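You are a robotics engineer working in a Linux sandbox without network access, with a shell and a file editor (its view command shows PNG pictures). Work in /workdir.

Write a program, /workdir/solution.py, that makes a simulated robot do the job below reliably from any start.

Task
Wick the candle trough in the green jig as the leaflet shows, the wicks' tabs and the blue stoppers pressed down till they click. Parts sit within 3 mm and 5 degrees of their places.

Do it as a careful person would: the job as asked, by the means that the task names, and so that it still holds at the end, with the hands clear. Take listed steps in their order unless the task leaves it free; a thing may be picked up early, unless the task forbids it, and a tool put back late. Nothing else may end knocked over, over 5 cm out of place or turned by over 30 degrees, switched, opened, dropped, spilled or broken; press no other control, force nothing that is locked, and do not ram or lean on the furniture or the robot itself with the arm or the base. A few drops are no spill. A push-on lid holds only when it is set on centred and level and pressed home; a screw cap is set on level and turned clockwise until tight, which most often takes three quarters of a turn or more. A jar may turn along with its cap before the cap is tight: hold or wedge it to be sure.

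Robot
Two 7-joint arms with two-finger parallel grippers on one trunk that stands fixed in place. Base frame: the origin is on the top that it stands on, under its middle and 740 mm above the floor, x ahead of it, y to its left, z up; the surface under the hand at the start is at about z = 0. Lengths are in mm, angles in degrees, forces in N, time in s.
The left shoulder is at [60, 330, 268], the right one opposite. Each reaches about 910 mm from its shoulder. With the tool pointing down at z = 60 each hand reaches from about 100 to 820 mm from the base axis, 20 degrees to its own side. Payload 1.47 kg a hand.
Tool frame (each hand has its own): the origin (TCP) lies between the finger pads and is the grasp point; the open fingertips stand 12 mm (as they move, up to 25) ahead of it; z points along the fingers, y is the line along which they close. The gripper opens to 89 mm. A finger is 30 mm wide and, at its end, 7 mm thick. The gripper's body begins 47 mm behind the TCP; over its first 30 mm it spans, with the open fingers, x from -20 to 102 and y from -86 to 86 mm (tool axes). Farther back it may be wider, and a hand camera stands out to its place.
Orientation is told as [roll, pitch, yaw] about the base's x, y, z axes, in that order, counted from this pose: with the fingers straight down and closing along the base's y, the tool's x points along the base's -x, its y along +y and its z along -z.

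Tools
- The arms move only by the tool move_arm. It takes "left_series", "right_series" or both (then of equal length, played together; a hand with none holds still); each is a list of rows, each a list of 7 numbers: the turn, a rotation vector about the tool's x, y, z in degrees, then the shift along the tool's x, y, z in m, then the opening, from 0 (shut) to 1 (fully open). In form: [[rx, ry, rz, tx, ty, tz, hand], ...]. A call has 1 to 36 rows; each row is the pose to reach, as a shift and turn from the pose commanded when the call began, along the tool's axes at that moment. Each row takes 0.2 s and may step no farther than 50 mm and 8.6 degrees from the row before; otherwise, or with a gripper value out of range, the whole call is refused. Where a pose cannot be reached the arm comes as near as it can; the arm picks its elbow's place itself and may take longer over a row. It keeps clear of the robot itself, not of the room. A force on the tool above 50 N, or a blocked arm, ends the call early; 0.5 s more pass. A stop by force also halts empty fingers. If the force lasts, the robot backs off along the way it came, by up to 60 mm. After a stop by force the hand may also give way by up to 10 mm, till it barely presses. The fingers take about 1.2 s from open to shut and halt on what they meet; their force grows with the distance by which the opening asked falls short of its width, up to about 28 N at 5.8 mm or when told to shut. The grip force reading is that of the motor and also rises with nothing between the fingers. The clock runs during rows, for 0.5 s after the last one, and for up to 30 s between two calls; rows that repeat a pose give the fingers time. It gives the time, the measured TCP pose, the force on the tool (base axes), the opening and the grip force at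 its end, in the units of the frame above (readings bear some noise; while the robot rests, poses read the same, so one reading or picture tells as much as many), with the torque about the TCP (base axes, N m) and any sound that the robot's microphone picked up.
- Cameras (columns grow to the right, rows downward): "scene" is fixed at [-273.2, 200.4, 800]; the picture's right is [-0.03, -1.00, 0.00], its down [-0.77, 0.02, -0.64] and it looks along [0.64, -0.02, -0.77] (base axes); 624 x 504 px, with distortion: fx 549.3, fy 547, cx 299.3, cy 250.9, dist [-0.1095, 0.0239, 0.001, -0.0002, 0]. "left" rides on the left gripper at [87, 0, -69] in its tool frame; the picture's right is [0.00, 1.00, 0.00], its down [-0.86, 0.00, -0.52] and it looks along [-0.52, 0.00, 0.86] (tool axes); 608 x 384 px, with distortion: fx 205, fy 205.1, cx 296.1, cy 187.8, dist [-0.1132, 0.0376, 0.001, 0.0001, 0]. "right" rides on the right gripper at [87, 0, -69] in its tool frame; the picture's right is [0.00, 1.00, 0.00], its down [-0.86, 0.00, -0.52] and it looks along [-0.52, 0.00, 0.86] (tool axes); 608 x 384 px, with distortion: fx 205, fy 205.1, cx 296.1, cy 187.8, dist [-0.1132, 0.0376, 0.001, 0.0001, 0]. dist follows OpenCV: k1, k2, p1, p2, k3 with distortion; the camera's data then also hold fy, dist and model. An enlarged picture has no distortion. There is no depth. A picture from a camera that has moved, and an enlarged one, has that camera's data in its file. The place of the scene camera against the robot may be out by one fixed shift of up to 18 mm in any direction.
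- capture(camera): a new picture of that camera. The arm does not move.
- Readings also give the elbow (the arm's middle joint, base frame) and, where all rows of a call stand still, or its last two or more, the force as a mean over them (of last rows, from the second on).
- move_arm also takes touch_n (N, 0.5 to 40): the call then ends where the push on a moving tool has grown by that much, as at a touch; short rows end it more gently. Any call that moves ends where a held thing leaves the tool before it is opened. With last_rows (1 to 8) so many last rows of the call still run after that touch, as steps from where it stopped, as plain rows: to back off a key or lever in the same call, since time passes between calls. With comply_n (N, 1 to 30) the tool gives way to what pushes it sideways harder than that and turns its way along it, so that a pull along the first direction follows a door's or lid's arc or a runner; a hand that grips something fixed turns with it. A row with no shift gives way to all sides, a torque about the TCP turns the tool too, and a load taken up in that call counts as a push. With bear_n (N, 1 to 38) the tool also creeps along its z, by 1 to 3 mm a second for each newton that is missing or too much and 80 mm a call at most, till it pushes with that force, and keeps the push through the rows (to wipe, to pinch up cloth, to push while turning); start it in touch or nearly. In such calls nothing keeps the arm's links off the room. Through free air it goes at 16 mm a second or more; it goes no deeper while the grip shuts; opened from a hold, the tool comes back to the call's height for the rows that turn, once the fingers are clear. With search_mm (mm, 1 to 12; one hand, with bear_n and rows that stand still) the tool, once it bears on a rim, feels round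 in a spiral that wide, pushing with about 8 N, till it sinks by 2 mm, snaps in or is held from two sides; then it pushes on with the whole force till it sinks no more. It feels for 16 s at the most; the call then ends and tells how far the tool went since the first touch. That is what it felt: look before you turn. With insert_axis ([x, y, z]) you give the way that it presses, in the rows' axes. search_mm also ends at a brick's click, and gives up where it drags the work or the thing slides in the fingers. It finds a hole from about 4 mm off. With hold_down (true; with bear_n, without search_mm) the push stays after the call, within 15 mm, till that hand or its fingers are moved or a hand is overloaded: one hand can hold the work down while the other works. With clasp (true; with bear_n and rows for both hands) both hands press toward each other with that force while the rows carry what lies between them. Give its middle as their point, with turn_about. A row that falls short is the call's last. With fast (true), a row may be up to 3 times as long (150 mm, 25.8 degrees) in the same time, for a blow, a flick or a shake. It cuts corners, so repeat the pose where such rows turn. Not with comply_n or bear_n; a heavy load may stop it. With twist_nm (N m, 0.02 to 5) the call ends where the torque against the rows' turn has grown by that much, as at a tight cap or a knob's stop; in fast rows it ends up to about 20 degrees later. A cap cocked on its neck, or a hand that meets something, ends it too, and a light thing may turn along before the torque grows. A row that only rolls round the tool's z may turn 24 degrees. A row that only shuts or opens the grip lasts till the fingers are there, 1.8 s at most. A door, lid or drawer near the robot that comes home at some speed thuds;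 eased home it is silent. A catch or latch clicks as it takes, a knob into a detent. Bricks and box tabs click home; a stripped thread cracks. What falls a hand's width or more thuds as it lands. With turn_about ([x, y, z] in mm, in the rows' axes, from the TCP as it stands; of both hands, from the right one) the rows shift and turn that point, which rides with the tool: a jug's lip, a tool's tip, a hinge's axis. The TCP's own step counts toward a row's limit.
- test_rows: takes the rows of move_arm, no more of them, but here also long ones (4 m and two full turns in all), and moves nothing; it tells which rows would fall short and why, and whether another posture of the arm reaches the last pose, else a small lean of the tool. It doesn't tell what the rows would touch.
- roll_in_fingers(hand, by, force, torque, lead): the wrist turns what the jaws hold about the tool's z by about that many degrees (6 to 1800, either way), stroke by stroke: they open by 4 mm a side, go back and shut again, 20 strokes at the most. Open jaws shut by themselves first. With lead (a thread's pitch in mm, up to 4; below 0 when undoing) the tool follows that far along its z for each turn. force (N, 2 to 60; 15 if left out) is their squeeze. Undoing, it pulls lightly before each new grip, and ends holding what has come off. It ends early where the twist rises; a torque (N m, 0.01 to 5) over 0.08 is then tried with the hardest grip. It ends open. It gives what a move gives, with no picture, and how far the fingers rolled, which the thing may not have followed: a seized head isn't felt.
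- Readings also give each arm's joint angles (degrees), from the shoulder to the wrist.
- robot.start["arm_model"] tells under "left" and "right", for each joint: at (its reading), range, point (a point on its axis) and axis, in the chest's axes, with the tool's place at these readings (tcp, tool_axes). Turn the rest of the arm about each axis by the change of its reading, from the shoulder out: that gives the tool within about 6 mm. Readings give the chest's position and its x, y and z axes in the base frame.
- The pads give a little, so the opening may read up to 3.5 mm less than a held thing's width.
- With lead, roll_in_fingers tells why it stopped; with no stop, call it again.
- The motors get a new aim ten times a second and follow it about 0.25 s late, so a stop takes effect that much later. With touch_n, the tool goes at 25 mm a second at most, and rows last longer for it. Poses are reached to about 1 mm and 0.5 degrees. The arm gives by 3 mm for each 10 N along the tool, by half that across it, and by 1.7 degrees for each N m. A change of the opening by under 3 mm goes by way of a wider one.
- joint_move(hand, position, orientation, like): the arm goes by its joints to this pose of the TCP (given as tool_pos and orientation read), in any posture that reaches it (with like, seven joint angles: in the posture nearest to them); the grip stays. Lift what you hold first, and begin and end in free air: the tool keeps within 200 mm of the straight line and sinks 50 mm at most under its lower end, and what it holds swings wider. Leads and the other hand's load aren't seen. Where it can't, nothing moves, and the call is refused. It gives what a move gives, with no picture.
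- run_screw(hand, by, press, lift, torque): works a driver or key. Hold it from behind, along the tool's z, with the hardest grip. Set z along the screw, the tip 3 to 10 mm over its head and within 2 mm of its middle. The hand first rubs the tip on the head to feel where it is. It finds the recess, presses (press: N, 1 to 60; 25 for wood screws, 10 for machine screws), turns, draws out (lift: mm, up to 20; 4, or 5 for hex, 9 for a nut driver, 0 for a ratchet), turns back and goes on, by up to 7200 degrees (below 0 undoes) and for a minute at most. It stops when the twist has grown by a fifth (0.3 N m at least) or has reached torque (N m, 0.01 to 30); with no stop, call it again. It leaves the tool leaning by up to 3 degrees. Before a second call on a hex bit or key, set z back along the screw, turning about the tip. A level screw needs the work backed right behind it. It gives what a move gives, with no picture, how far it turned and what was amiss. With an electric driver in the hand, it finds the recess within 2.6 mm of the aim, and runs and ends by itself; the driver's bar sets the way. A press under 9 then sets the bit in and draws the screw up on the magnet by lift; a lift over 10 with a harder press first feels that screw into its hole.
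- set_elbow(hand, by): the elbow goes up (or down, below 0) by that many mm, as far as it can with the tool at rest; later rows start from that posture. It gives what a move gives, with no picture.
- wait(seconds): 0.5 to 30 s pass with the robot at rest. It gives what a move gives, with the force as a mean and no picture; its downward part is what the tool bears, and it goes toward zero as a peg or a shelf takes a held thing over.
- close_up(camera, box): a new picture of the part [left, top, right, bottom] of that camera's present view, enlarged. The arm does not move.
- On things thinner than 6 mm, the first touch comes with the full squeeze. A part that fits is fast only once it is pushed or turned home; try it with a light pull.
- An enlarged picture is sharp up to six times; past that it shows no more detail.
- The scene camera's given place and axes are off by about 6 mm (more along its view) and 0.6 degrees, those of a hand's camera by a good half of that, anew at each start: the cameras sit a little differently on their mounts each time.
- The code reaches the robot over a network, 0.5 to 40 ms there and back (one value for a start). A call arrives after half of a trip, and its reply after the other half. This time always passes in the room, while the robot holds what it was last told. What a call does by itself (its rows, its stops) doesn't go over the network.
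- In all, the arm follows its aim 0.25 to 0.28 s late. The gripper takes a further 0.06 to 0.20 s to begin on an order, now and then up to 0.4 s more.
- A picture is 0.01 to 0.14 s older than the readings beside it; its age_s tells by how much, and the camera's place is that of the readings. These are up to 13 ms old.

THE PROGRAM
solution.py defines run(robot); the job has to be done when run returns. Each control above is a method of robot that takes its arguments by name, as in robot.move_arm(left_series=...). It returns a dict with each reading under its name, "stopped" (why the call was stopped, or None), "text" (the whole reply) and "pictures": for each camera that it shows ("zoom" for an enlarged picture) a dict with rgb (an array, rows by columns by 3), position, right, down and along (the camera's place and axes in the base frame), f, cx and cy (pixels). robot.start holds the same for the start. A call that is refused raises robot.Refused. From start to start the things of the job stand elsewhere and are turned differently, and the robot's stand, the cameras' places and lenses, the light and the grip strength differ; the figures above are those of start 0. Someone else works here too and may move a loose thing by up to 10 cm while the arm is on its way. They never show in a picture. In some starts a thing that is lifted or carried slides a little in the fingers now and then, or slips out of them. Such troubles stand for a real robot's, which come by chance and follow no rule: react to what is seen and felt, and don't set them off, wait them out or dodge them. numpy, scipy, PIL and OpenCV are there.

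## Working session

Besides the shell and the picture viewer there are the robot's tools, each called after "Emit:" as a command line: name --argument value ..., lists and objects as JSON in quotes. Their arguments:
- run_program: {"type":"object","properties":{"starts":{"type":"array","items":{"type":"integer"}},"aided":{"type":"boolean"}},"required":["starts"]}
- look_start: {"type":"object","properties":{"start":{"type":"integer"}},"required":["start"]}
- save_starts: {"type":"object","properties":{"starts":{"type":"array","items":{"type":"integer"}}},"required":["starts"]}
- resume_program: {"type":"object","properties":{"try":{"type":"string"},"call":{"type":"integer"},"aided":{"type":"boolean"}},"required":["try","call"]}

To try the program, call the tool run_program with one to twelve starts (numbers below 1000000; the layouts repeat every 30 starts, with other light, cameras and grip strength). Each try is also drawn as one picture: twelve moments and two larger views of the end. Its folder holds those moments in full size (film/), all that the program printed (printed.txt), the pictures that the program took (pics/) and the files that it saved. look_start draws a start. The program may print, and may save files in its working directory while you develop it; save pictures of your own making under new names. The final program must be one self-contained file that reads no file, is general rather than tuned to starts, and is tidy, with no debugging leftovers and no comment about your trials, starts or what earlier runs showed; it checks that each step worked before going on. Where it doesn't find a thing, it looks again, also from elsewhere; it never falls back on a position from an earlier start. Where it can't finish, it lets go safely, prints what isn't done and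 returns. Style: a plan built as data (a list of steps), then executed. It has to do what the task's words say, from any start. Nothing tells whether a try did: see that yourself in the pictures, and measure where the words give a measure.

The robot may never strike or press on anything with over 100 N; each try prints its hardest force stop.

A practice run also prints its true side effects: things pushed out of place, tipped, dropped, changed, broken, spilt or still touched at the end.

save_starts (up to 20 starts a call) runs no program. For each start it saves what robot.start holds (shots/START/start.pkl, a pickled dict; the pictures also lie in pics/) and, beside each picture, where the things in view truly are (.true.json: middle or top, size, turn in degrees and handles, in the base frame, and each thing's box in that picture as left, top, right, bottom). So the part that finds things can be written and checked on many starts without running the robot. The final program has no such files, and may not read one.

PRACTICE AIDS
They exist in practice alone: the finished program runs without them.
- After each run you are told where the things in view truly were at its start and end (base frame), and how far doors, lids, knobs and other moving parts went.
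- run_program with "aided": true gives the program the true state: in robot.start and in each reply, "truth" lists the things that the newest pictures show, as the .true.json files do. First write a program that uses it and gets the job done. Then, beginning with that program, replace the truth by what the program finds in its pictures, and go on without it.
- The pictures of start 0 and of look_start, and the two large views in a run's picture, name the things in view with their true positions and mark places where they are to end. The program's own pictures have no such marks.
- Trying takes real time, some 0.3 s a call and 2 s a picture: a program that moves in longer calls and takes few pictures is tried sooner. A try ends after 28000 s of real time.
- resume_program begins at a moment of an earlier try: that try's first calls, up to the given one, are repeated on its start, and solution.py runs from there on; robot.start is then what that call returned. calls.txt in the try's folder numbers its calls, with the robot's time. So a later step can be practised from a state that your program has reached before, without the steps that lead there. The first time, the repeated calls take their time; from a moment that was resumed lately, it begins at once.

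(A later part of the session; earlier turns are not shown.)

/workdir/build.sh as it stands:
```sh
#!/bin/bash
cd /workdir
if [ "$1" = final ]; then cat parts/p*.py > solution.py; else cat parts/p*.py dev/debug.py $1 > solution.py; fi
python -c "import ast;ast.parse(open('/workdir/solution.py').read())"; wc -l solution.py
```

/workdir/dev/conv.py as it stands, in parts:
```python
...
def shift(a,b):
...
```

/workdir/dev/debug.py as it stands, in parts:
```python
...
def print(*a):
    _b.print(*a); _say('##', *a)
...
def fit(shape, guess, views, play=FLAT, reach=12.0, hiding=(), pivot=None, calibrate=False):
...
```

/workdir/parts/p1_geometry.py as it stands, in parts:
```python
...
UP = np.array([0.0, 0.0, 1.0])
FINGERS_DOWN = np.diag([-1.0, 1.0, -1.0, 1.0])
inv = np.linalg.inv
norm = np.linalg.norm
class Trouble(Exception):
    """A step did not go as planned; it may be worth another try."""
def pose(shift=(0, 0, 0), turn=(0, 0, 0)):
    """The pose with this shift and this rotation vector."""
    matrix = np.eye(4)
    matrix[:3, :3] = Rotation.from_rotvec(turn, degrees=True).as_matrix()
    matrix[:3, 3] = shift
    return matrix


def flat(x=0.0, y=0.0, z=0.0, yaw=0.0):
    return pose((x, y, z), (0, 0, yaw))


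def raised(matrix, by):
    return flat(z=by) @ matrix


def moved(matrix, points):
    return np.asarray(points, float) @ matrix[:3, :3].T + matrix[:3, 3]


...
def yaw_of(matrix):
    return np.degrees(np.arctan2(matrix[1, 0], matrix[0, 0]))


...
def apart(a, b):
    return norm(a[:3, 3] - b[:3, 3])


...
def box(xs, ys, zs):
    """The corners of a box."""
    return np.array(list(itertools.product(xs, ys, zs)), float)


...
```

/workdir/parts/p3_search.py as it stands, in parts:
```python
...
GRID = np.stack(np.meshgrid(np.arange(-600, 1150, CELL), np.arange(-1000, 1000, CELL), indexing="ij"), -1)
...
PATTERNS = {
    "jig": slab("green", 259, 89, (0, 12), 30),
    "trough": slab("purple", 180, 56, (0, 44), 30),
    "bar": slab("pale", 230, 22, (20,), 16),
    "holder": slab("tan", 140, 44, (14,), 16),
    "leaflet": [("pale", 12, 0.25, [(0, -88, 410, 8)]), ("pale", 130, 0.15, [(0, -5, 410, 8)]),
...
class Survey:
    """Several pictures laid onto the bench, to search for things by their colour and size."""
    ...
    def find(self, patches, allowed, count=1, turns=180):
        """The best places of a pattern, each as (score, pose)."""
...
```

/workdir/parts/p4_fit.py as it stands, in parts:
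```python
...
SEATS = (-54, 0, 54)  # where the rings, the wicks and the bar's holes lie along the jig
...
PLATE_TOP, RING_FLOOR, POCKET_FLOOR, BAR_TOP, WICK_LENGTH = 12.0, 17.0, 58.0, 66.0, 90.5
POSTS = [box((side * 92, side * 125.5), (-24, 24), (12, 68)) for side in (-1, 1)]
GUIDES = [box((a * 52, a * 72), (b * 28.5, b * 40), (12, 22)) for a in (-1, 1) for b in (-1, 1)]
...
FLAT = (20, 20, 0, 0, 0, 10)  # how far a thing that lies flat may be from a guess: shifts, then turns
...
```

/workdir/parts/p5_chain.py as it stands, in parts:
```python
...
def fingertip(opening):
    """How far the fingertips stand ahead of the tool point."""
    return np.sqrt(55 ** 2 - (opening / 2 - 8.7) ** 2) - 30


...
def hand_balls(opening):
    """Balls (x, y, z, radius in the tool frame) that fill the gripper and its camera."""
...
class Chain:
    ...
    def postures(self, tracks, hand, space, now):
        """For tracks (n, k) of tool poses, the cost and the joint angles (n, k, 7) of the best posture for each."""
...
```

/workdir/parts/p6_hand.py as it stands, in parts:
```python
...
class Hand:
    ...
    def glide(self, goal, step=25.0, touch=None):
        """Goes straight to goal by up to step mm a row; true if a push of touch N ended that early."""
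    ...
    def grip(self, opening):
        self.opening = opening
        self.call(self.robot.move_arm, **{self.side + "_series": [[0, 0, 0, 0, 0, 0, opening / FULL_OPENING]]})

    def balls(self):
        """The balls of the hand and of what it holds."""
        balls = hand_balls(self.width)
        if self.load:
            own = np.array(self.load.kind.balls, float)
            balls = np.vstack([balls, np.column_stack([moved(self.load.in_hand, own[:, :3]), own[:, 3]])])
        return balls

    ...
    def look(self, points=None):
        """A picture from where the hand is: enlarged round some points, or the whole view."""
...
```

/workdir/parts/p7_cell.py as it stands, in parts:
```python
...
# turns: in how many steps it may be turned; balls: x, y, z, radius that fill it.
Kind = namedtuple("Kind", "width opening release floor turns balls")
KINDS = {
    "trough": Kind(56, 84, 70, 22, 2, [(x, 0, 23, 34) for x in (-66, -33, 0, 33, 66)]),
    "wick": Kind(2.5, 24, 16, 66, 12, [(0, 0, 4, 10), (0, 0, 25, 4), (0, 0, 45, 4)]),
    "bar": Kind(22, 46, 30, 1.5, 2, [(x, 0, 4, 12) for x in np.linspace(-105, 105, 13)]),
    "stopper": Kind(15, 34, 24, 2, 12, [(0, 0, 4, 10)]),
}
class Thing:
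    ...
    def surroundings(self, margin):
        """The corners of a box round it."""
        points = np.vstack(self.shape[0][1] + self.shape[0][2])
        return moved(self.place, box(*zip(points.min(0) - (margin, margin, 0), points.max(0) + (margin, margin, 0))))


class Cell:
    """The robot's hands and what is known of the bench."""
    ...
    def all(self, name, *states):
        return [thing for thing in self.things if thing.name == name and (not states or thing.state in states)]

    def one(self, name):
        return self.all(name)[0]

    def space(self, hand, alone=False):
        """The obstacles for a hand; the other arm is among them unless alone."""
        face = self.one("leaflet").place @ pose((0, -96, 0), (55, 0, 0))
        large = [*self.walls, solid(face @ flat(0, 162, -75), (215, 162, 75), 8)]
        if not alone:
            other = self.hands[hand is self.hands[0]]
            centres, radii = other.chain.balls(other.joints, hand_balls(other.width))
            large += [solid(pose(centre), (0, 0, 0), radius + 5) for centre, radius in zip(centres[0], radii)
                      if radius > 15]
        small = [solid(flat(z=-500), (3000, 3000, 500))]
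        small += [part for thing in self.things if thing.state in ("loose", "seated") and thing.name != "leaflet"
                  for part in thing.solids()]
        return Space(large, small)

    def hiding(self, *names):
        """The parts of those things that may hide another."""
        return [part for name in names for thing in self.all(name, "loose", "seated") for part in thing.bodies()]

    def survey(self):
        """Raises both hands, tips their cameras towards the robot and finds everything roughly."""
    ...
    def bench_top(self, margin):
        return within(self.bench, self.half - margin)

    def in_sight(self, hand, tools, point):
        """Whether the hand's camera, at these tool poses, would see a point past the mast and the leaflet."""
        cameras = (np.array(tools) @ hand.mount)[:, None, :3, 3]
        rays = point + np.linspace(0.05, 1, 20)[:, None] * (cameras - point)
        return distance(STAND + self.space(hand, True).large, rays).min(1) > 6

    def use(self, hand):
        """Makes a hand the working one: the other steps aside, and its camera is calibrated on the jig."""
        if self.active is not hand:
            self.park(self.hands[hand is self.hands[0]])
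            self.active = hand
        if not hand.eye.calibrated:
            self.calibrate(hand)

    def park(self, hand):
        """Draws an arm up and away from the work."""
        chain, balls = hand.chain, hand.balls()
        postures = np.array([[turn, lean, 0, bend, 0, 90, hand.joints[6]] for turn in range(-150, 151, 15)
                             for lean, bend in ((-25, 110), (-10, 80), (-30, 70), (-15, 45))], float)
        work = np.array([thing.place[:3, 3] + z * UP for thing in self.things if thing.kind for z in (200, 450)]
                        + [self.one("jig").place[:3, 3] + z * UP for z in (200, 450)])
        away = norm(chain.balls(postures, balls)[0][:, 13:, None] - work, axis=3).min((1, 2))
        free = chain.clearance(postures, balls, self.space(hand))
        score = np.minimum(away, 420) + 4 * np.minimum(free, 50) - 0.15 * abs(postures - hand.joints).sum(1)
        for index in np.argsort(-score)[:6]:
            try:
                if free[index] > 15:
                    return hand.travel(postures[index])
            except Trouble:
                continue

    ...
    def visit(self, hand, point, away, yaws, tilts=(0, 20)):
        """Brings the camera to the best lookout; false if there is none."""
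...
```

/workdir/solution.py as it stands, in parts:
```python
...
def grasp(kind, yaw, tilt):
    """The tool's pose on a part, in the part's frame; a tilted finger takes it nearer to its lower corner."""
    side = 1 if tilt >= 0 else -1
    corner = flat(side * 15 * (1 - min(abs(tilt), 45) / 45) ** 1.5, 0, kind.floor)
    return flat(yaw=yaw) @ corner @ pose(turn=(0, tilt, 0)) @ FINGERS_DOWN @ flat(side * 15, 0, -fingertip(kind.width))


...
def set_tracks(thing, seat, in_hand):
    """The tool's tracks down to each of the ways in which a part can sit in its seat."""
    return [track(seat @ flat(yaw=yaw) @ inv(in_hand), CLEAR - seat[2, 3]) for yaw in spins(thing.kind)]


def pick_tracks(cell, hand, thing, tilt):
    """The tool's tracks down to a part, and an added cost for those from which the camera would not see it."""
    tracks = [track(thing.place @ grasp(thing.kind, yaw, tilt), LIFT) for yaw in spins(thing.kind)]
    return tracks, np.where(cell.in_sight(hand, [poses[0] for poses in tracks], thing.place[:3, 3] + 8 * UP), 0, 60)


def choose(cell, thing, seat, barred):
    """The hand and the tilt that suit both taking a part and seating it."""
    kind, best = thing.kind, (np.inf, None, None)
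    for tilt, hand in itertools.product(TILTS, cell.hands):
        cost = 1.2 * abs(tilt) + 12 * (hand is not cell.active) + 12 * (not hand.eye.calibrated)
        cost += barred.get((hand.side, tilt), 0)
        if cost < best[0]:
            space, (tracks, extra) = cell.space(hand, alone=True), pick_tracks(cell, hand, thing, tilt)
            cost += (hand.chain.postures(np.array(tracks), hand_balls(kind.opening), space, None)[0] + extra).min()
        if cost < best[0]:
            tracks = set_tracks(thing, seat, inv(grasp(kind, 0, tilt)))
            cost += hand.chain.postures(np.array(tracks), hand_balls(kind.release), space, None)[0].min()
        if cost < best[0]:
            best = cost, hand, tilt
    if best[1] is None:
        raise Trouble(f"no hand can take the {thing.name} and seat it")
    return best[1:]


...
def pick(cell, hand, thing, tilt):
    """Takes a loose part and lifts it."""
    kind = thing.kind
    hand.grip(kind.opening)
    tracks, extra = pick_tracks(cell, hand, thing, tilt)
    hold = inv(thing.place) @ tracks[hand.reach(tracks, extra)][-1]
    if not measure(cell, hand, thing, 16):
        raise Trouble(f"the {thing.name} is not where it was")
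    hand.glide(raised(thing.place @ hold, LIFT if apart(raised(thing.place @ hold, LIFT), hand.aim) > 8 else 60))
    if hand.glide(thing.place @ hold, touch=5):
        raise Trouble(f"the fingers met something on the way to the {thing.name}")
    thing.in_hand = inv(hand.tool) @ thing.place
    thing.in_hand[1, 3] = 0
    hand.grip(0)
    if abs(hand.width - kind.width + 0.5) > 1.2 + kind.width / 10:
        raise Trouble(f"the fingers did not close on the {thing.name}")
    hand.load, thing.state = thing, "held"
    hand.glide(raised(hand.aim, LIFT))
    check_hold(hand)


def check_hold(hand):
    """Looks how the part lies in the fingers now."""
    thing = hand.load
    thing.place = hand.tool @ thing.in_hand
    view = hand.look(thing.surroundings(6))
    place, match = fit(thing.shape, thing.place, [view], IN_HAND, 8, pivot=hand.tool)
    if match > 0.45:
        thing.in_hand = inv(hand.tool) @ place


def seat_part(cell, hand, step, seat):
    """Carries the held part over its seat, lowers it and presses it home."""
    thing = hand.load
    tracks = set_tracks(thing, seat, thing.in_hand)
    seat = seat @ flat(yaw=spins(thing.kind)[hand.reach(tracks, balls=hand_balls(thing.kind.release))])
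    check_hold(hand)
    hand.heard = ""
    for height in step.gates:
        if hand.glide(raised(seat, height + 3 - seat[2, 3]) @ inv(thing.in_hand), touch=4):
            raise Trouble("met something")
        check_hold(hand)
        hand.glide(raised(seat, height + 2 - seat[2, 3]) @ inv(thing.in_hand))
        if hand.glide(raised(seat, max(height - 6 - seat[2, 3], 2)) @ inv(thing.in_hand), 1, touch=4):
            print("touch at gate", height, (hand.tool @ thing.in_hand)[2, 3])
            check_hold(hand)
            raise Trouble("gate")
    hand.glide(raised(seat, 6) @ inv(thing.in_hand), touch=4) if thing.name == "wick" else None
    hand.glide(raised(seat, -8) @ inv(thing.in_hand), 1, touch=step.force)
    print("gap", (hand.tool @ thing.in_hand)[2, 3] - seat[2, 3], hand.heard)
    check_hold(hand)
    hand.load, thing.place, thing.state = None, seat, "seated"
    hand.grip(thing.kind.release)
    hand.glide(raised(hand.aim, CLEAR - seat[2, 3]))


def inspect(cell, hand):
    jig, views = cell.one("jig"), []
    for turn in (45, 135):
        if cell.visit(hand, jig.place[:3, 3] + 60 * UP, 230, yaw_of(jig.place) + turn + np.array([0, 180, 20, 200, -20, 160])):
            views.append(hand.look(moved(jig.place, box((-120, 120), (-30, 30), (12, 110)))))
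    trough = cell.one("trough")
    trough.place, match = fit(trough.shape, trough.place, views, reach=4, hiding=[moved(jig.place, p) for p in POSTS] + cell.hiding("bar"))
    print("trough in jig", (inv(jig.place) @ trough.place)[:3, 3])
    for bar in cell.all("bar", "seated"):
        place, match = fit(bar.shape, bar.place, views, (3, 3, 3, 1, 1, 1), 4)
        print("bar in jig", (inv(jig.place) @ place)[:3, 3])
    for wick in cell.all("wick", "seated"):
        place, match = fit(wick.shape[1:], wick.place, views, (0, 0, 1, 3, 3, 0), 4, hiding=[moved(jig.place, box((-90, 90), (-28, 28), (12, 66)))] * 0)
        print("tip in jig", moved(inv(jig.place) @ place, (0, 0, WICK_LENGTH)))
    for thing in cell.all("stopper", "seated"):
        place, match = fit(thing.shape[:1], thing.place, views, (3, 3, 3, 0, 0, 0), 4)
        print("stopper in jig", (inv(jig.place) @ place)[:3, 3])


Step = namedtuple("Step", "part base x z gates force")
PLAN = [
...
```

View /workdir/v/a.png

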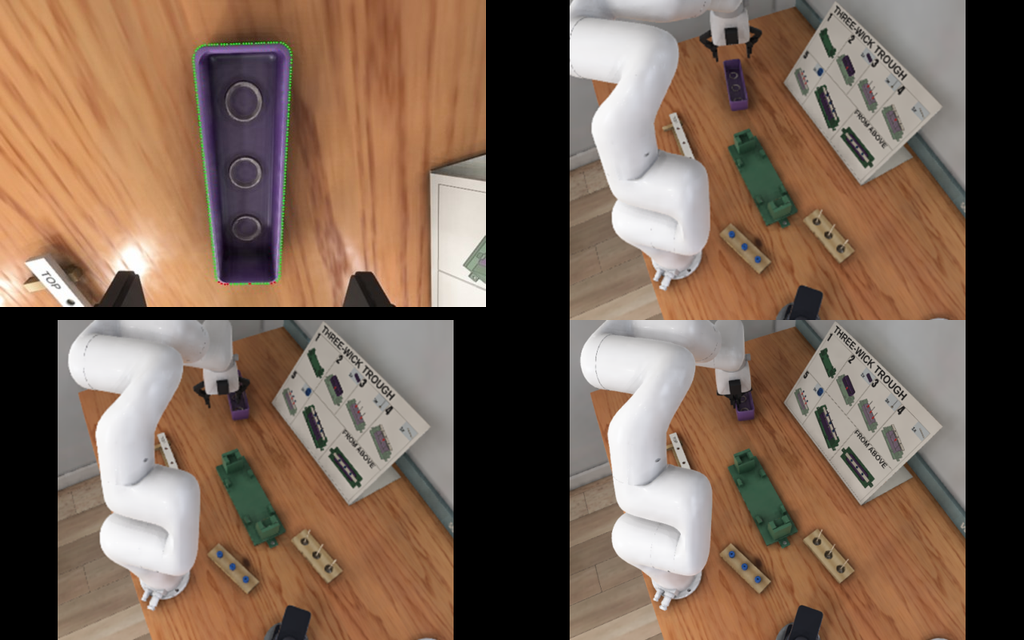

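```bash
cd /workdir && cat > parts/p8_skills.py <<'E'


# ---------------------------------------------------------------- taking and setting

TILTS = (0, -15, 15, -30, 30)
LIFT = 115.0  # a part is taken from this far above
CLEAR = 128.0  # the height of a part's foot at which it passes over the wicks
IN_HAND = (4, 0.4, 4, 0.3, 5, 0.3)  # how a part may slide between the flat pads, about the tool's axes
NUDGES = ((0, 0), (0, 0), (1.5, 0), (-1.5, 0), (0, 1.2), (0, -1.2), (3, 0), (-3, 0))  # along the tool's x and y


def grasp(kind, yaw, tilt):
    """The tool's pose on a part, in the part's frame; a tilted finger takes it nearer to its lower corner."""
    side = 1 if tilt >= 0 else -1
    corner = flat(side * 15 * (1 - min(abs(tilt), 45) / 45) ** 1.5, 0, kind.floor)
    return flat(yaw=yaw) @ corner @ pose(turn=(0, tilt, 0)) @ FINGERS_DOWN @ flat(side * 15, 0, -fingertip(kind.width))


def spins(kind):
    return np.linspace(0, 360, kind.turns, endpoint=False)


def track(tool, height):
    return [raised(tool, height), raised(tool, height / 2), tool]


def set_tracks(thing, seat, in_hand):
    """The tool's tracks down to each of the ways in which a part can sit in its seat."""
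    return [track(seat @ flat(yaw=yaw) @ inv(in_hand), CLEAR - seat[2, 3]) for yaw in spins(thing.kind)]


def pick_tracks(cell, hand, thing, tilt):
    """The tool's tracks down to a part, and an added cost for those from which the camera would not see it."""
    tracks = [track(thing.place @ grasp(thing.kind, yaw, tilt), LIFT) for yaw in spins(thing.kind)]
    return tracks, np.where(cell.in_sight(hand, [poses[0] for poses in tracks], thing.place[:3, 3] + 8 * UP), 0, 60)


def choose(cell, thing, seat, barred):
    """The hand and the tilt that suit both taking a part and seating it."""
    kind, best = thing.kind, (np.inf, None, None)
    for tilt, hand in itertools.product(TILTS, cell.hands):
        cost = 1.2 * abs(tilt) + 12 * (hand is not cell.active) + 12 * (not hand.eye.calibrated)
        cost += barred.get((hand.side, tilt), 0)
        if cost < best[0]:
            space, (tracks, extra) = cell.space(hand, alone=True), pick_tracks(cell, hand, thing, tilt)
            cost += (hand.chain.postures(np.array(tracks), hand_balls(kind.opening), space, None)[0] + extra).min()
        if cost < best[0]:
            tracks = set_tracks(thing, seat, inv(grasp(kind, 0, tilt)))
            cost += hand.chain.postures(np.array(tracks), hand_balls(kind.release), space, None)[0].min()
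        if cost < best[0]:
            best = cost, hand, tilt
    if best[1] is None:
        raise Trouble(f"no hand can take the {thing.name} and seat it")
    return best[1:]


def measure(cell, thing, views, reach):
    """Updates the place of a loose part, and of its holder, from views; false if it is not there."""
    holder = thing.holder
    if holder:
        place, match = fit(holder.shape, holder.place, views, reach=reach, hiding=cell.hiding(thing.name))
        if match < 0.5:
            return False
        cell.shift(holder, place)
    play, reach = ((1, 1, 0, 0, 0, 0), 2.5) if holder else (FLAT, reach)
    place, match = fit(thing.shape, thing.place, views, play, reach)
    if match > 0.45 and not (holder and thing.name == "wick"):
        thing.place = place
    return match > 0.45


def confirm(cell, hand, thing, reach):
    """Looks whether a loose part still is within reach (mm) of where it was."""
    view = hand.look(np.vstack([each.surroundings(reach) for each in (thing, thing.holder) if each]))
    before = thing.place
    if not measure(cell, thing, [view], reach) or apart(before, thing.place) > 1.5 * reach:
        thing.state = "lost"
        raise Trouble(f"the {thing.name} is not where it was")


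def search(cell, hand, thing):
    """Looks for a lost part from more and more sides."""
    last, views = thing.place[:3, 3] * (1, 1, 0), []
    target = thing.holder or thing
    for count, turn in enumerate((0, 120, 240, 60)):
        yaws = yaw_of(hand.aim @ FINGERS_DOWN) + turn + np.array([0, -30, 30])
        if cell.visit(hand, last, 300 + 20 * count, yaws):
            views.append(hand.look())
            near = cell.bench_top(0) & (norm(GRID - last[:2], axis=2) < 160 + 100 * count)
            pattern = PATTERNS[target.name.split()[-1]]
            for _, place in Survey(views, cell.hiding("leaflet")).find(pattern, near, 2):
                thing.state = "loose"
                cell.shift(target, raised(place, target.place[2, 3]))
                if measure(cell, thing, views, 12):
                    return
                thing.state = "lost"
    raise Trouble(f"the {thing.name} is nowhere to be seen")


def pick(cell, hand, thing, tilt):
    """Takes a loose part, looking at it all the way down, and lifts it."""
    kind = thing.kind
    hand.grip(kind.opening)
    tracks, extra = pick_tracks(cell, hand, thing, tilt)
    hold = inv(thing.place) @ tracks[hand.reach(tracks, extra)][-1]
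    confirm(cell, hand, thing, 16)
    hand.glide(raised(thing.place @ hold, kind.height - kind.floor + 12))
    confirm(cell, hand, thing, 4)
    if hand.glide(thing.place @ hold, touch=4):
        raise Trouble(f"the fingers met something on the way to the {thing.name}")
    confirm(cell, hand, thing, 3)
    thing.in_hand = inv(hand.tool) @ thing.place
    thing.in_hand[1, 3] = 0
    hand.grip(0)
    if abs(hand.width - kind.width + 0.5) > 1.2 + kind.width / 10:
        raise Trouble(f"the fingers did not close on the {thing.name}")
    hand.load, thing.state = thing, "held"
    hand.glide(raised(hand.aim, 100))


def check_hold(hand):
    """Looks how the part lies in the fingers now."""
    thing = hand.load
    thing.place = hand.tool @ thing.in_hand
    view = hand.look(thing.surroundings(8))
    place, match = fit(thing.shape, thing.place, [view], IN_HAND, 10, pivot=hand.tool)
    if match > 0.45:
        thing.in_hand = inv(hand.tool) @ place


def seat_part(cell, hand, step, seat):
    """Carries the held part over its seat, lowers it and presses it home."""
    thing = hand.load
    tracks = set_tracks(thing, seat, thing.in_hand)
    seat = seat @ flat(yaw=spins(thing.kind)[hand.reach(tracks, balls=hand_balls(thing.kind.release))])

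    def over(height, nudge=(0, 0)):
        tool = raised(seat, height - seat[2, 3]) @ inv(thing.in_hand)
        return flat(*moved(flat(yaw=yaw_of(tool)), (*nudge, 0))) @ tool

    check_hold(hand)
    for gate in step.gates:
        for count, nudge in enumerate(NUDGES):
            if count:
                hand.glide(raised(hand.aim, max(2, gate + 4 - (hand.aim @ thing.in_hand)[2, 3])))
                check_hold(hand)
            if not (hand.glide(over(gate + 2.5, nudge), touch=4)
                    or hand.glide(over(max(gate - 6, seat[2, 3] + 2), nudge), 1, touch=3)):
                break
            print("touch at gate", gate, (hand.tool @ thing.in_hand)[2, 3])
        else:
            raise Trouble(f"the {thing.name} does not go in")
    hand.heard = ""
    hand.glide(over(seat[2, 3] - 10, nudge), 1, touch=step.force)
    print("gap", (hand.tool @ thing.in_hand)[2, 3] - seat[2, 3], hand.heard)
    hand.load, thing.place, thing.state = None, seat, "seated"
    hand.grip(thing.kind.release)
    hand.glide(raised(hand.aim, CLEAR - seat[2, 3]))


def inspect(cell, hand):
    jig, views = cell.one("jig"), []
    for turn in (45, 135):
        if cell.visit(hand, jig.place[:3, 3] + 60 * UP, 230, yaw_of(jig.place) + turn + np.array([0, 180, 20, 200, -20, 160])):
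            views.append(hand.look(moved(jig.place, box((-120, 120), (-30, 30), (12, 110)))))
    trough = cell.one("trough")
    trough.place, match = fit(trough.shape, trough.place, views, reach=4, hiding=cell.hiding("bar", "jig")[1:] if 0 else [moved(jig.place, p) for p in POSTS + GUIDES] + cell.hiding("bar"))
    print("trough in jig", (inv(jig.place) @ trough.place)[:3, 3])
    for bar in cell.all("bar", "seated"):
        place, match = fit(bar.shape, bar.place, views, (3, 3, 3, 1, 1, 1), 4)
        print("bar in jig", (inv(jig.place) @ place)[:3, 3])
    for wick in cell.all("wick", "seated"):
        place, match = fit(wick.shape[1:], wick.place, views, (0, 0, 1, 3, 3, 0), 4, hiding=cell.hiding("bar"))
        print("tip in jig", moved(inv(jig.place) @ place, (0, 0, WICK_LENGTH)))
    for thing in cell.all("stopper", "seated"):
        place, match = fit(thing.shape[:1], thing.place, views, (3, 3, 3, 0, 0, 0), 4)
        print("stopper in jig", (inv(jig.place) @ place)[:3, 3])


Step = namedtuple("Step", "part base x z gates force")
PLAN = [
    Step("trough", "jig", 0, PLATE_TOP, (68, 22), 8),
    *(Step("wick", "trough", x, RING_FLOOR - PLATE_TOP, (21.5,), 12) for x in SEATS),
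    Step("bar", "jig", 0, POCKET_FLOOR, (108, 68), 8),
    *(Step("stopper", "trough", x, BAR_TOP - PLATE_TOP, (113, 71), 20) for x in SEATS),
]


def run(robot):
    cell = Cell(robot)
    cell.survey()
    for step in PLAN:
        thing = cell.all(step.part, "loose")[0]
        for attempt in range(4):
            try:
                if thing.state == "lost":
                    search(cell, hand, thing)
                if thing.state == "loose":
                    hand, tilt = choose(cell, thing, cell.one(step.base).place @ flat(step.x, 0, step.z), {})
                    print("STEP", step.part, hand.side, tilt)
                    cell.use(hand)
                    pick(cell, hand, thing, tilt)
                seat_part(cell, hand, step, cell.one(step.base).place @ flat(step.x, 0, step.z))
                break
            except Trouble as trouble:
                print("TROUBLE", trouble)
                if not hand.load:
                    hand.grip(thing.kind.opening)
                hand.glide(raised(hand.aim, max(0, 200 - hand.aim[2, 3])))
        else:
            return
        if step.x >= 0 and step is not PLAN[2] and step is not PLAN[6]:
            inspect(cell, hand)
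E
python - <<'E'
def sub(f,a,b):
    s=open(f).read(); assert s.count(a)==1,(f,a,s.count(a)); open(f,'w').write(s.replace(a,b))
f='/workdir/parts/p7_cell.py'
sub(f,'"width opening release floor turns balls"','"width height opening release floor turns balls"')
sub(f,'Kind(56, 84','Kind(56, 46, 84'); sub(f,'Kind(2.5, 24','Kind(2.5, WICK_LENGTH, 24'); sub(f,'Kind(22, 46, 30','Kind(22, 8, 46, 30'); sub(f,'Kind(15, 34','Kind(15, 13, 34')
sub(f,'''    def space(self''','''    def shift(self, thing, place):
        """Notes a thing's new place; what stands in it goes along."""
        place = max((place, place @ flat(yaw=180)), key=lambda each: each[:3, 0] @ thing.place[:3, 0])
        for each in self.things:
            if each.holder is thing:
                each.place = place @ inv(thing.place) @ each.place
        thing.place = place

    def space(self''')
sub(f,'''        away = norm(chain.balls(postures, balls)[0][:, 13:, None] - work, axis=3).min((1, 2))
''','''        centres = chain.balls(postures, balls)[0]
        away = norm(centres[:, 13:, None] - work, axis=3).min((1, 2))
        spread = norm((centres - chain.foot)[..., :2], axis=2).max(1)
''')
sub(f,'score = np.minimum(away, 420) + 4 * np.minimum(free, 50) - 0.15 * abs(postures - hand.joints).sum(1)','score = np.minimum(away, 380) + 4 * np.minimum(free, 50) - 0.4 * spread\n        score -= 0.3 * abs(postures - hand.joints).sum(1)')
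sub(f,'((-25, 110), (-10, 80), (-30, 70), (-15, 45))','((-45, 130), (-40, 105), (-30, 70), (-15, 45))')
sub('/workdir/parts/p8_skills.py','''    hand.load, thing.state = thing, "held"''','''    hand.load, thing.state, thing.holder = thing, "held", None''')
E
./build.sh
```

```text
1228 solution.py
```

Emit:
run_program --starts '[5]' --aided true

```text
start 5: the program ran to its end; ended at 380 s after 289 calls; force stops 0; side effects: none; picture: runs/014_start5/film.png
truly, at the start (base frame, mm): candle trough middle [606.0, 388.0, 23.0], turned -150.0 degrees; centring bar middle [354.0, 448.0, 16.0], turned -136.0 degrees; trough wick middle [255.0, 25.0, 51.0], turned -124.0 degrees; wick stopper middle [148.0, 216.0, 18.0], turned -112.0 degrees; trough wick middle [231.0, -12.0, 51.0], turned -124.0 degrees; wick stopper middle [130.0, 175.0, 18.0], turned -112.0 degrees; trough wick middle [206.0, -50.0, 51.0], turned -124.0 degrees; wick stopper middle [112.0, 134.0, 18.0], turned -112.0 degrees; leaflet middle [610.0, 29.0, 133.0], turned -132.0 degrees; bar rest middle [345.0, 458.0, 6.0], turned -136.0 degrees; wick holder middle [231.0, -12.0, 7.0], turned -124.0 degrees; stopper holder middle [130.0, 175.0, 7.0], turned -114.0 degrees
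truly, at the end (base frame, mm): candle trough middle [327.0, 202.0, 35.0], turned -135.0 degrees; centring bar middle [327.0, 202.0, 62.0], turned -135.0 degrees; trough wick middle [366.0, 241.0, 62.0], turned -75.0 degrees; wick stopper middle [366.0, 241.0, 70.0], turned -135.0 degrees; trough wick middle [327.0, 202.0, 62.0], turned -75.0 degrees; wick stopper middle [327.0, 202.0, 70.0], turned -140.0 degrees; trough wick middle [288.0, 163.0, 62.0], turned -104.0 degrees; wick stopper middle [288.0, 164.0, 70.0], turned -77.0 degrees; stopper holder middle [130.0, 176.0, 7.0], turned -114.0 degrees; wick holder middle [230.0, -12.0, 7.0], turned -124.0 degrees; bar rest middle [345.0, 458.0, 6.0], turned -136.0 degrees; leaflet middle [610.0, 29.0, 133.0], turned -132.0 degrees
STEP trough left 0
gap -0.3124752011616607 
trough in jig [-0.27 -0.58 12.  ]
STEP wick left 0
gap 0.3686713669789583 heard: snap
STEP wick left 0
gap 1.4726450610822042 
STEP wick left 0
gap 0.6580346997520081 heard: snap
trough in jig [-0.85 -0.31 12.  ]
tip in jig [-55.85   0.06 107.72]
tip in jig [ -0.55  -0.   107.48]
tip in jig [ 54.27  -0.5  107.53]
STEP bar left 0
touch at gate 68 66.71070744359848
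touch at gate 68 68.01260045298656
gap 1.2272442577724405 
trough in jig [-0.82 -0.39 12.  ]
bar in jig [-0.22 -0.21 59.44]
tip in jig [-55.14  -3.88 107.45]
tip in jig [  4.19  -0.94 107.41]
tip in jig [ 54.33  -3.99 107.4 ]
STEP stopper left 15
gap -4.000358542621385 heard: snap
STEP stopper right 0
touch at gate 71 86.76516595418303
gap -0.8026210753724143 heard: snap
STEP stopper right 0
gap -0.8552934813795048 heard: snap
trough in jig [-0.8   0.22 12.  ]
bar in jig [-0.44  0.13 58.14]
tip in jig [-57.93  -1.89 107.53]
tip in jig [  4.68  -1.74 107.19]
tip in jig [ 53.76  -0.13 107.25]
stopper in jig [-55.55   0.18  66.06]
stopper in jig [-0.51  0.03 65.7 ]
stopper in jig [54.52 -0.06 65.51]
real time 411
```

```bash
cd /workdir && R=runs/014_start5; grep -v " joint " $R/log.txt | cut -c1-190 | sed 's/stopped in row//; s/(left hand): the force//;s/(right hand): the force//' | awk '/STEP wick/{n++} n==2||/STEP bar/{p=1} /STEP wick/&&n==3{p=0} p' | grep -v "fit.*holder" | head -120
```

```text
 140 ## STEP wick left 0
 141 89 move_ l t123 [289.4, 163.6, 218.5] [  0   0 165] F [0.4, -1.0, -0.1] w 24.1 n1   
 144   fit015 wick q0.62 [229.72 -11.68   6.  ] y56.0 l0.0 d [-0.65  0.45  0.  ] 
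 146 94 move_ l t128 [230.1, -11.8, 133.1] [  0   0 146] F [0.3, 0.7, 0.6] w 24.1 n7   
 148   fit017 wick q0.70 [229.55 -11.15   6.  ] y56.0 l0.0 d [-0.95  0.77  0.  ] 
 150 97 move_ l t132 [230.2, -11.9, 96.4] [  0   0 146] F [-0.1, -0.3, 0.3] w 24.1 n6 touch 4  
 152   fit019 wick q0.60 [229.   -11.19   6.  ] y56.0 l0.0 d [-1.47  0.77  0.  ] 
 153 100 move_ l t135 [230.3, -12.0, 96.7] [  0   0 146] F [0.1, -0.2, 0.2] w 2.3 n1   
 155 101 move_ l t137 [231.3, -11.7, 196.5] [  0   0 146] F [-1.1, 0.4, -0.9] w 2.3 n8   
 161   fit020 wick q0.93 [ -1.12  -0.17 -88.95] y-90.0 l0.7 d [-1.25  0.9   1.65] 
 166 107 move_ l t146 [325.8, 201.3, 112.8] [   0    0 -165] F [0.1, 0.4, 0.8] w 2.3 n8 touch 4  
 168 108 move_ l t147 [326.2, 201.7, 107.6] [   0    0 -165] F [-0.1, 1.7, -0.3] w 2.3 n5 touch 3  heard: snap
 170 109 move_ l t149 [326.5, 201.5, 107.4] [   0    1 -165] F [1.2, 2.5, 0.6] w 2.3 n12 touch 12 STOP  7   
 170 ## gap 1.4726450610822042 
 171 110 move_ l t150 [325.6, 201.0, 107.6] [   0    1 -165] F [-0.3, -0.8, -0.2] w 16.1 n1   
 172 111 move_ l t153 [325.6, 201.1, 218.4] [   0    1 -165] F [-0.6, -0.6, 0.3] w 16.1 n9   
 210 ## STEP bar left 0
 211 140 move_ l t192 [301.1, 193.7, 212.8] [   0    0 -160] F [0.5, 0.2, 0.0] w 46.0 n1   
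 215   fit032 bar q1.00 [353.87 448.16  12.  ] y43.5 l0.0 d [1.87 0.16 0.  ] 
 216 146 move_ l t198 [353.8, 447.5, 57.1] [   0    0 -136] F [0.6, -0.2, 0.1] w 46.0 n8   
 219   fit033 bar q1.00 [354.55 448.7   12.  ] y43.5 l0.0 d [0.68 0.55 0.  ] 
 220 149 move_ l t201 [354.7, 448.3, 39.0] [   0    0 -136] F [0.3, 0.2, -0.3] w 46.0 n5 touch 4  
 222   fit034 bar q0.98 [354.56 449.12  12.  ] y43.5 l0.0 d [0.01 0.42 0.  ] 
 223 152 move_ l t204 [354.7, 448.3, 39.1] [   0    0 -136] F [-0.1, 0.3, 0.7] w 22.0 n1   
 226 153 move_ l t206 [354.5, 448.8, 139.0] [   0    0 -136] F [0.3, 0.2, 0.0] w 22.0 n8   
 234   fit035 bar q0.92 [ -1.2   -0.4  -26.39] y179.9 l0.3 d [-1.11 -0.63  0.61] 
 237 159 move_ l t212 [327.0, 201.1, 137.3] [   0    0 -135] F [0.2, -0.5, 0.1] w 22.0 n5 touch 4  
 241 160 move_ l t214 [326.6, 201.5, 128.4] [   0    0 -135] F [0.4, 0.7, -0.5] w 22.0 n9 touch 3  
 244 161 move_ l t216 [327.0, 201.6, 97.2] [   0    0 -135] F [0.2, 0.5, 0.1] w 22.0 n6 touch 4  
 246 162 move_ l t218 [327.3, 201.6, 93.1] [   0    0 -135] F [0.7, 0.7, -0.3] w 22.0 n9 touch 3 STOP  6   
 246 ## touch at gate 68 66.71070744359848
 248 163 move_ l t219 [327.0, 201.6, 99.1] [   0    0 -135] F [-1.1, 0.5, -0.5] w 22.0 n3   
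 250   fit036 bar q0.91 [ -1.35  -0.39 -25.89] y179.9 l0.3 d [-0.15 -0.04  0.3 ] 
 252 166 move_ l t222 [327.0, 201.9, 96.2] [   0    0 -135] F [-0.5, 0.0, 0.0] w 22.0 n2 touch 4  
 254 167 move_ l t223 [326.8, 201.5, 93.9] [   0    0 -135] F [1.7, 1.9, 0.0] w 22.0 n9 touch 3 STOP  5   
 254 ## touch at gate 68 68.01260045298656
 255 168 move_ l t224 [327.1, 201.9, 98.4] [   0    0 -135] F [0.1, 0.3, -0.4] w 22.0 n3   
 257   fit037 bar q0.92 [ -1.3   -0.4  -25.98] y179.8 l0.2 d [ 0.05  0.18 -0.19] 
 258 171 move_ l t226 [328.0, 202.2, 97.3] [   0    0 -135] F [0.4, -0.3, -1.4] w 22.0 n2 touch 4  
 261 172 move_ l t229 [327.9, 202.6, 88.4] [   0    0 -135] F [-0.7, 0.2, -1.0] w 22.0 n9 touch 3  
 264 173 move_ l t231 [327.8, 202.5, 85.2] [   0    0 -135] F [-1.5, 0.7, 0.4] w 22.0 n15 touch 8 STOP  9   
 264 ## gap 1.2272442577724405 
 265 174 move_ l t232 [327.9, 202.5, 85.2] [   0    0 -135] F [-0.8, -0.8, 0.0] w 29.8 n1   
 266 175 move_ l t234 [327.8, 202.6, 155.0] [   0    0 -135] F [-0.5, -0.8, 0.1] w 29.8 n7   
 271   fit038 trough q0.98 [327.09 201.97  12.  ] y44.6 l0.0 d [ 0.08 -0.03  0.  ] 
 271 ## trough in jig [-0.82 -0.39 12.  ]
 272   fit039 bar q1.00 [327.4  202.51  59.44] y44.7 l0.3 d [-0.   -0.3   1.44] 
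 272 ## bar in jig [-0.22 -0.21 59.44]
 272   fit040 wick q0.73 [289.27 164.2   17.02] y74.7 l2.1 d [0.   0.   0.02] 
 272 ## tip in jig [-55.14  -3.88 107.45]
 272   fit041 wick q0.64 [327.62 202.21  17.02] y104.8 l2.8 d [0.   0.   0.02] 
 272 ## tip in jig [  4.19  -0.94 107.41]
 272   fit042 wick q0.67 [365.97 240.23  16.97] y104.7 l2.2 d [ 0.    0.   -0.03] 
 272 ## tip in jig [ 54.33  -3.99 107.4 ]
 273 ## STEP stopper left 15
 274 182 move_ l t242 [301.7, 193.4, 213.4] [   0    0 -160] F [0.1, -0.8, 0.1] w 33.6 n1   
 278   fit044 stopper q1.00 [111.21 134.29  14.  ] y65.6 l0.0 d [-0.13  0.09  0.  ] 
 279 188 move_ l t249 [111.7, 133.7, 67.9] [   0   15 -144] F [0.1, -0.1, -0.4] w 33.6 n8   
 281   fit046 stopper q1.00 [111.6  134.49  14.  ] y65.5 l0.0 d [ 0.1   0.08 -0.  ] 
 282 191 move_ l t252 [111.9, 134.5, 44.6] [   0   15 -144] F [0.2, 0.2, 0.4] w 33.6 n5 touch 4  
 283   fit048 stopper q0.90 [111.87 134.91  14.  ] y65.6 l0.0 d [ 0.08  0.35 -0.  ] 
 284 194 move_ l t255 [111.8, 134.3, 44.1] [   0   15 -144] F [-0.4, 0.6, -0.7] w 14.6 n1   
 286 195 move_ l t257 [111.6, 133.5, 144.1] [   0   15 -144] F [0.7, 0.2, -0.3] w 14.6 n8   
 290   fit049 stopper q0.90 [  9.02  -0.35 -30.53] y-149.4 l13.9 d [ 1.16 -0.67 -0.75] 
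 292 200 move_ l t262 [289.4, 165.3, 147.6] [   0   14 -105] F [-0.2, 0.1, -0.4] w 14.6 n4 touch 4  
 293 201 move_ l t264 [289.4, 165.2, 139.0] [   0   14 -105] F [0.5, -0.6, 0.3] w 14.6 n9 touch 3  heard: pop
 296 202 move_ l t266 [289.8, 165.2, 105.2] [   0   14 -105] F [-0.1, 0.2, -1.0] w 14.6 n6 touch 4  
 297 203 move_ l t268 [289.8, 165.4, 100.4] [   0   14 -105] F [0.3, -0.3, 0.2] w 14.6 n6 touch 3  
 300 204 move_ l t271 [289.8, 164.6, 93.8] [   0   14 -105] F [-4.3, 2.4, 15.3] w 14.6 n12 touch 20  heard: snap
 300 ## gap -4.000358542621385 heard: snap
 302 205 move_ l t272 [289.6, 164.7, 93.8] [   0   14 -105] F [-0.6, 0.6, 0.2] w 24.1 n1   
 303 206 move_ l t274 [289.1, 164.9, 150.0] [   0   14 -105] F [-0.9, -0.4, -0.2] w 24.1 n7   
 304 ## STEP stopper right 0
 306 210 move_ r t280 [347.5, -253.0, 759.9] [ 44 -27 -49] F [-0.4, -0.1, 0.5] w 88.6 n1   
 324   fit050 jig q0.94 [327.47 202.87   0.  ] y44.7 l0.0 d [0.07 0.05 0.  ] CAL [ 2.27 -0.17  5.51] [0.01 0.12 0.06]
 326 231 move_ r t304 [289.3, 256.0, 190.6] [  0  15 125] F [-0.2, -0.1, -0.2] w 33.5 n1   
 329   fit052 stopper q1.00 [130.32 175.2   14.  ] y65.4 l0.0 d [-0.05  0.09 -0.  ] 
 331 237 move_ r t310 [130.8, 175.3, 64.1] [  0   0 126] F [-0.6, -0.2, -0.1] w 33.5 n8   
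 332   fit054 stopper q0.99 [130.7  175.25  14.  ] y65.4 l0.0 d [ 0.06 -0.12 -0.  ] 
 333 240 move_ r t314 [130.9, 175.0, 41.2] [  0   0 126] F [-0.6, -0.2, 0.8] w 33.5 n5 touch 4  
 335   fit056 stopper q0.78 [130.94 175.14  14.  ] y65.4 l0.0 d [-0.05  0.01 -0.  ] 
 336 243 move_ r t316 [130.9, 175.1, 41.5] [  0   0 126] F [-0.4, -0.4, -0.1] w 14.7 n1   
 337 244 move_ r t318 [130.6, 175.2, 140.7] [  0   0 126] F [-0.4, 0.1, 0.4] w 14.7 n8   
 342   fit057 stopper q0.81 [  1.19  -0.88 -28.3 ] y-60.1 l1.7 d [ 1.07 -0.97 -1.1 ] 
 344 249 move_ r t324 [326.7, 201.2, 143.6] [  0   1 105] F [-0.6, 0.2, 0.1] w 14.7 n4 touch 4  
 346 250 move_ r t327 [327.1, 201.6, 135.6] [  0   2 105] F [1.1, 0.2, 0.5] w 14.7 n9 touch 3  
 349 251 move_ r t328 [326.6, 201.3, 115.1] [  0   2 105] F [-0.2, 0.0, -0.5] w 14.0 n6 touch 4 STOP  4  heard: pop
 349 ## touch at gate 71 86.76516595418303
 351 252 move_ r t329 [326.9, 201.3, 117.6] [  0   2 105] F [-0.2, -0.2, -0.3] w 14.0 n2   
 353   fit058 stopper q0.87 [  1.32  -0.86 -28.17] y-60.1 l2.0 d [ 0.16  0.11 -0.07] 
 357 255 move_ r t332 [326.7, 201.0, 102.3] [  0   2 105] F [0.5, -0.4, -0.6] w 14.0 n5 touch 4  
 359 256 move_ r t334 [327.0, 201.8, 97.7] [  0   2 105] F [-0.5, 0.6, 0.4] w 14.0 n6 touch 3  
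 363 257 move_ r t337 [327.7, 202.8, 93.4] [  0   2 105] F [-2.0, -4.4, 13.6] w 14.0 n13 touch 20  heard: snap
 363 ## gap -0.8026210753724143 heard: snap
 366 258 move_ r t339 [327.4, 202.3, 93.3] [  0   2 105] F [-0.9, 0.3, 0.1] w 24.5 n1   
 367 259 move_ r t341 [326.3, 201.5, 146.7] [  0   2 105] F [-0.1, 0.5, 0.0] w 24.5 n7   
 367 ## STEP stopper right 0
 368 260 move_ r t342 [326.3, 201.6, 146.8] [  0   2 105] F [0.8, 0.5, -0.2] w 34.4 n1   
 372   fit060 stopper q1.00 [149.46 217.07  14.  ] y65.2 l0.0 d [ 0.12  0.24 -0.  ] 
 373 265 move_ r t348 [149.5, 216.7, 62.8] [  0   0 155] F [0.2, -0.6, -0.6] w 34.4 n8   
 375   fit062 stopper q0.99 [149.93 217.28  14.  ] y65.2 l0.0 d [ 0.08 -0.02 -0.  ] 
 376 268 move_ r t352 [150.4, 217.0, 41.1] [  0   0 155] F [0.5, 0.5, -0.2] w 34.4 n5 touch 4  
 378   fit064 stopper q0.77 [149.76 217.19  14.  ] y65.1 l0.0 d [ 0.03  0.3  -0.  ] 
 379 271 move_ r t355 [150.1, 217.1, 41.0] [  0   0 155] F [0.7, 0.5, 1.0] w 14.9 n1   
 381 272 move_ r t357 [149.2, 217.8, 141.2] [  0   0 155] F [0.1, 0.7, -1.0] w 14.9 n8   
 385   fit065 stopper q0.93 [  0.9   -0.85 -27.04] y-89.9 l2.0 d [ 0.48 -0.84  0.15] 
 387 277 move_ r t362 [365.0, 239.3, 142.1] [  0   2 134] F [0.4, -0.3, -0.6] w 14.9 n4 touch 4  
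 390 278 move_ r t364 [365.1, 238.8, 134.2] [  0   2 134] F [0.2, 0.2, -0.4] w 14.9 n9 touch 3  heard: pop
 393 279 move_ r t366 [365.0, 239.4, 100.6] [  0   2 134] F [0.8, 0.2, 1.1] w 14.7 n6 touch 4  
 396 280 move_ r t368 [365.3, 239.9, 96.6] [  0   2 134] F [0.0, 1.1, 2.3] w 14.7 n6 touch 3  
 401 281 move_ r t371 [366.1, 241.2, 92.2] [  0   2 134] F [-0.7, -1.8, 12.1] w 14.7 n13 touch 20  heard: snap
 401 ## gap -0.8552934813795048 heard: snap
 403 282 move_ r t373 [366.1, 241.0, 92.2] [  0   2 134] F [-0.4, -0.2, 0.6] w 23.8 n1   
 404 283 move_ r t375 [365.4, 239.9, 145.4] [  0   2 134] F [0.9, -0.2, 0.0] w 23.8 n7   
 410   fit066 trough q0.92 [326.75 202.46  12.  ] y44.6 l0.0 d [-0.34  0.49  0.  ] 
 410 ## trough in jig [-0.8   0.22 12.  ]
 410   fit067 bar q0.65 [327.07 202.66  58.14] y44.6 l0.6 d [-0.34 -0.16  0.14] 
 410 ## bar in jig [-0.44  0.13 58.14]
 410   fit068 wick q0.54 [289.27 164.2   17.11] y74.8 l2.4 d [-0.    0.    0.11] 
 410 ## tip in jig [-57.93  -1.89 107.53]
```

View /workdir/runs/014_start5/film.png

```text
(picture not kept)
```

```bash
cd /workdir && cat > dev/mini.py <<'E'
import numpy as np
from scipy.spatial.transform import Rotation as Rot
class M:
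    def __init__(s,robot,h):
        s.r,s.h=robot,h; st=robot.start; s.p=np.array(st[h+'_tool_pos']); s.w=st[h+'_gripper_width']
        s.R=Rot.from_euler('xyz',st[h+'_orientation'],degrees=True).as_matrix()@np.diag([-1,1,-1])
    def go(s,d=(0,0,0),w=None,n=2,base=False,hold=2,**kw):
        if w is not None: s.w=w
        d=np.array(d,float); d=s.R.T@d if base else d
        rows=[[0,0,0,*map(float,d*min(1,(k+1)/n)/1000),s.w/89] for k in range(n+hold)]
        r=s.r.move_arm(**{s.h+'_series':rows},**kw); h=s.h
        print(r[h+'_tool_pos'],'F',r[h+'_force'],'w',r[h+'_gripper_width'],(r['stopped'] or '')[:25],[l for l in r['text'].split('\n') if l.startswith('heard')]); return r
E
cat dev/mini.py > solution.py; cat >> solution.py <<'E'
def run(robot):
    m=M(robot,'left')
    m.go((0,0,-18),n=3); m.go((0,5,0),n=3)
    for k in range(16):
        r=m.go((0,0.5,0),n=1)
        if 'pop' in r['text']: print(r['text'][-300:]); break
    m.go((0,-9,0),n=6); m.go((0,0,-60),n=3)
    robot.capture(camera='left')
E
sed -n '108,112p' runs/014_start5/calls.txt | cut -c1-150; tail -2 runs/014_start5/calls.txt | cut -c1-150; grep -n "move_ r" runs/014_start5/log.txt | tail -1
```

```text
108 147.4 s move_arm
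109 149.4 s move_arm
110 150.5 s move_arm
111 152.8 s move_arm
112 153.9 s move_arm
288 380.1 s wait
289 380.1 s close_up
247: 404 283 move_ r t375 [365.4, 239.9, 145.4] [  0   2 134] F [0.9, -0.2, 0.0] w 23.8 n7   
```

Emit:
resume_program --try "runs/014_start5" --call 110 --aided true

```text
start 5: the program ran to its end; ended at 163 s after 9 calls; force stops 0; side effects: none; picture: runs/015_start5/film.png
truly, at the start (base frame, mm): candle trough middle [606.0, 388.0, 23.0], turned -150.0 degrees; centring bar middle [354.0, 448.0, 16.0], turned -136.0 degrees; trough wick middle [255.0, 25.0, 51.0], turned -124.0 degrees; wick stopper middle [148.0, 216.0, 18.0], turned -112.0 degrees; trough wick middle [231.0, -12.0, 51.0], turned -124.0 degrees; wick stopper middle [130.0, 175.0, 18.0], turned -112.0 degrees; trough wick middle [206.0, -50.0, 51.0], turned -124.0 degrees; wick stopper middle [112.0, 134.0, 18.0], turned -112.0 degrees; leaflet middle [610.0, 29.0, 133.0], turned -132.0 degrees; bar rest middle [345.0, 458.0, 6.0], turned -136.0 degrees; wick holder middle [231.0, -12.0, 7.0], turned -124.0 degrees; stopper holder middle [130.0, 175.0, 7.0], turned -114.0 degrees
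truly, at the end (base frame, mm): candle trough middle [327.0, 202.0, 35.0], turned -135.0 degrees; centring bar middle [354.0, 448.0, 16.0], turned -136.0 degrees; trough wick middle [255.0, 26.0, 51.0], turned -124.0 degrees; wick stopper middle [148.0, 216.0, 18.0], turned -112.0 degrees; trough wick middle [327.0, 202.0, 62.0], turned -75.0 degrees; wick stopper middle [130.0, 175.0, 18.0], turned -112.0 degrees; trough wick middle [288.0, 163.0, 62.0], turned -105.0 degrees; wick stopper middle [112.0, 134.0, 18.0], turned -112.0 degrees; stopper holder middle [130.0, 175.0, 7.0], turned -114.0 degrees; wick holder middle [230.0, -12.0, 7.0], turned -124.0 degrees; bar rest middle [345.0, 458.0, 6.0], turned -136.0 degrees; leaflet middle [610.0, 29.0, 133.0], turned -132.0 degrees
[325.3, 201.3, 125.0] F [0.4, 0.6, 0.2] w 15.9  []
[326.9, 196.5, 124.6] F [0.2, 0.0, 0.3] w 15.9  []
[327.2, 195.8, 124.8] F [1.0, -0.2, 0.3] w 15.9  []
[327.2, 195.8, 124.8] F [0.4, 0.2, 0.2] w 15.9  []
[327.4, 194.9, 124.8] F [0.3, 1.7, 0.1] w 16.4  []
[326.9, 193.4, 125.6] F [0.2, 0.6, 0.7] w 16.0  ['heard: pop']
.6
right_grip_force: 0.1
right_joint angles: [16.0, -30.1, -0.3, 70.0, -0.6, 90.1, -126.3]
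right_elbow: [-38.1, -359.0, 546.3]
left joints allow a turn about the tool's z of: [260.0, -180.0]
chest position: [-0.0, 0.0, 268.1]
chest axes: [[1.0, 0.0, 0.0], [0.0, 1.0, 0.0], [0.0, 0.0, 1.0]]
heard: pop
[325.0, 202.5, 125.1] F [0.3, 0.5, -0.1] w 16.0  []
[324.5, 203.1, 185.5] F [0.7, 0.2, -0.1] w 16.0  []
```

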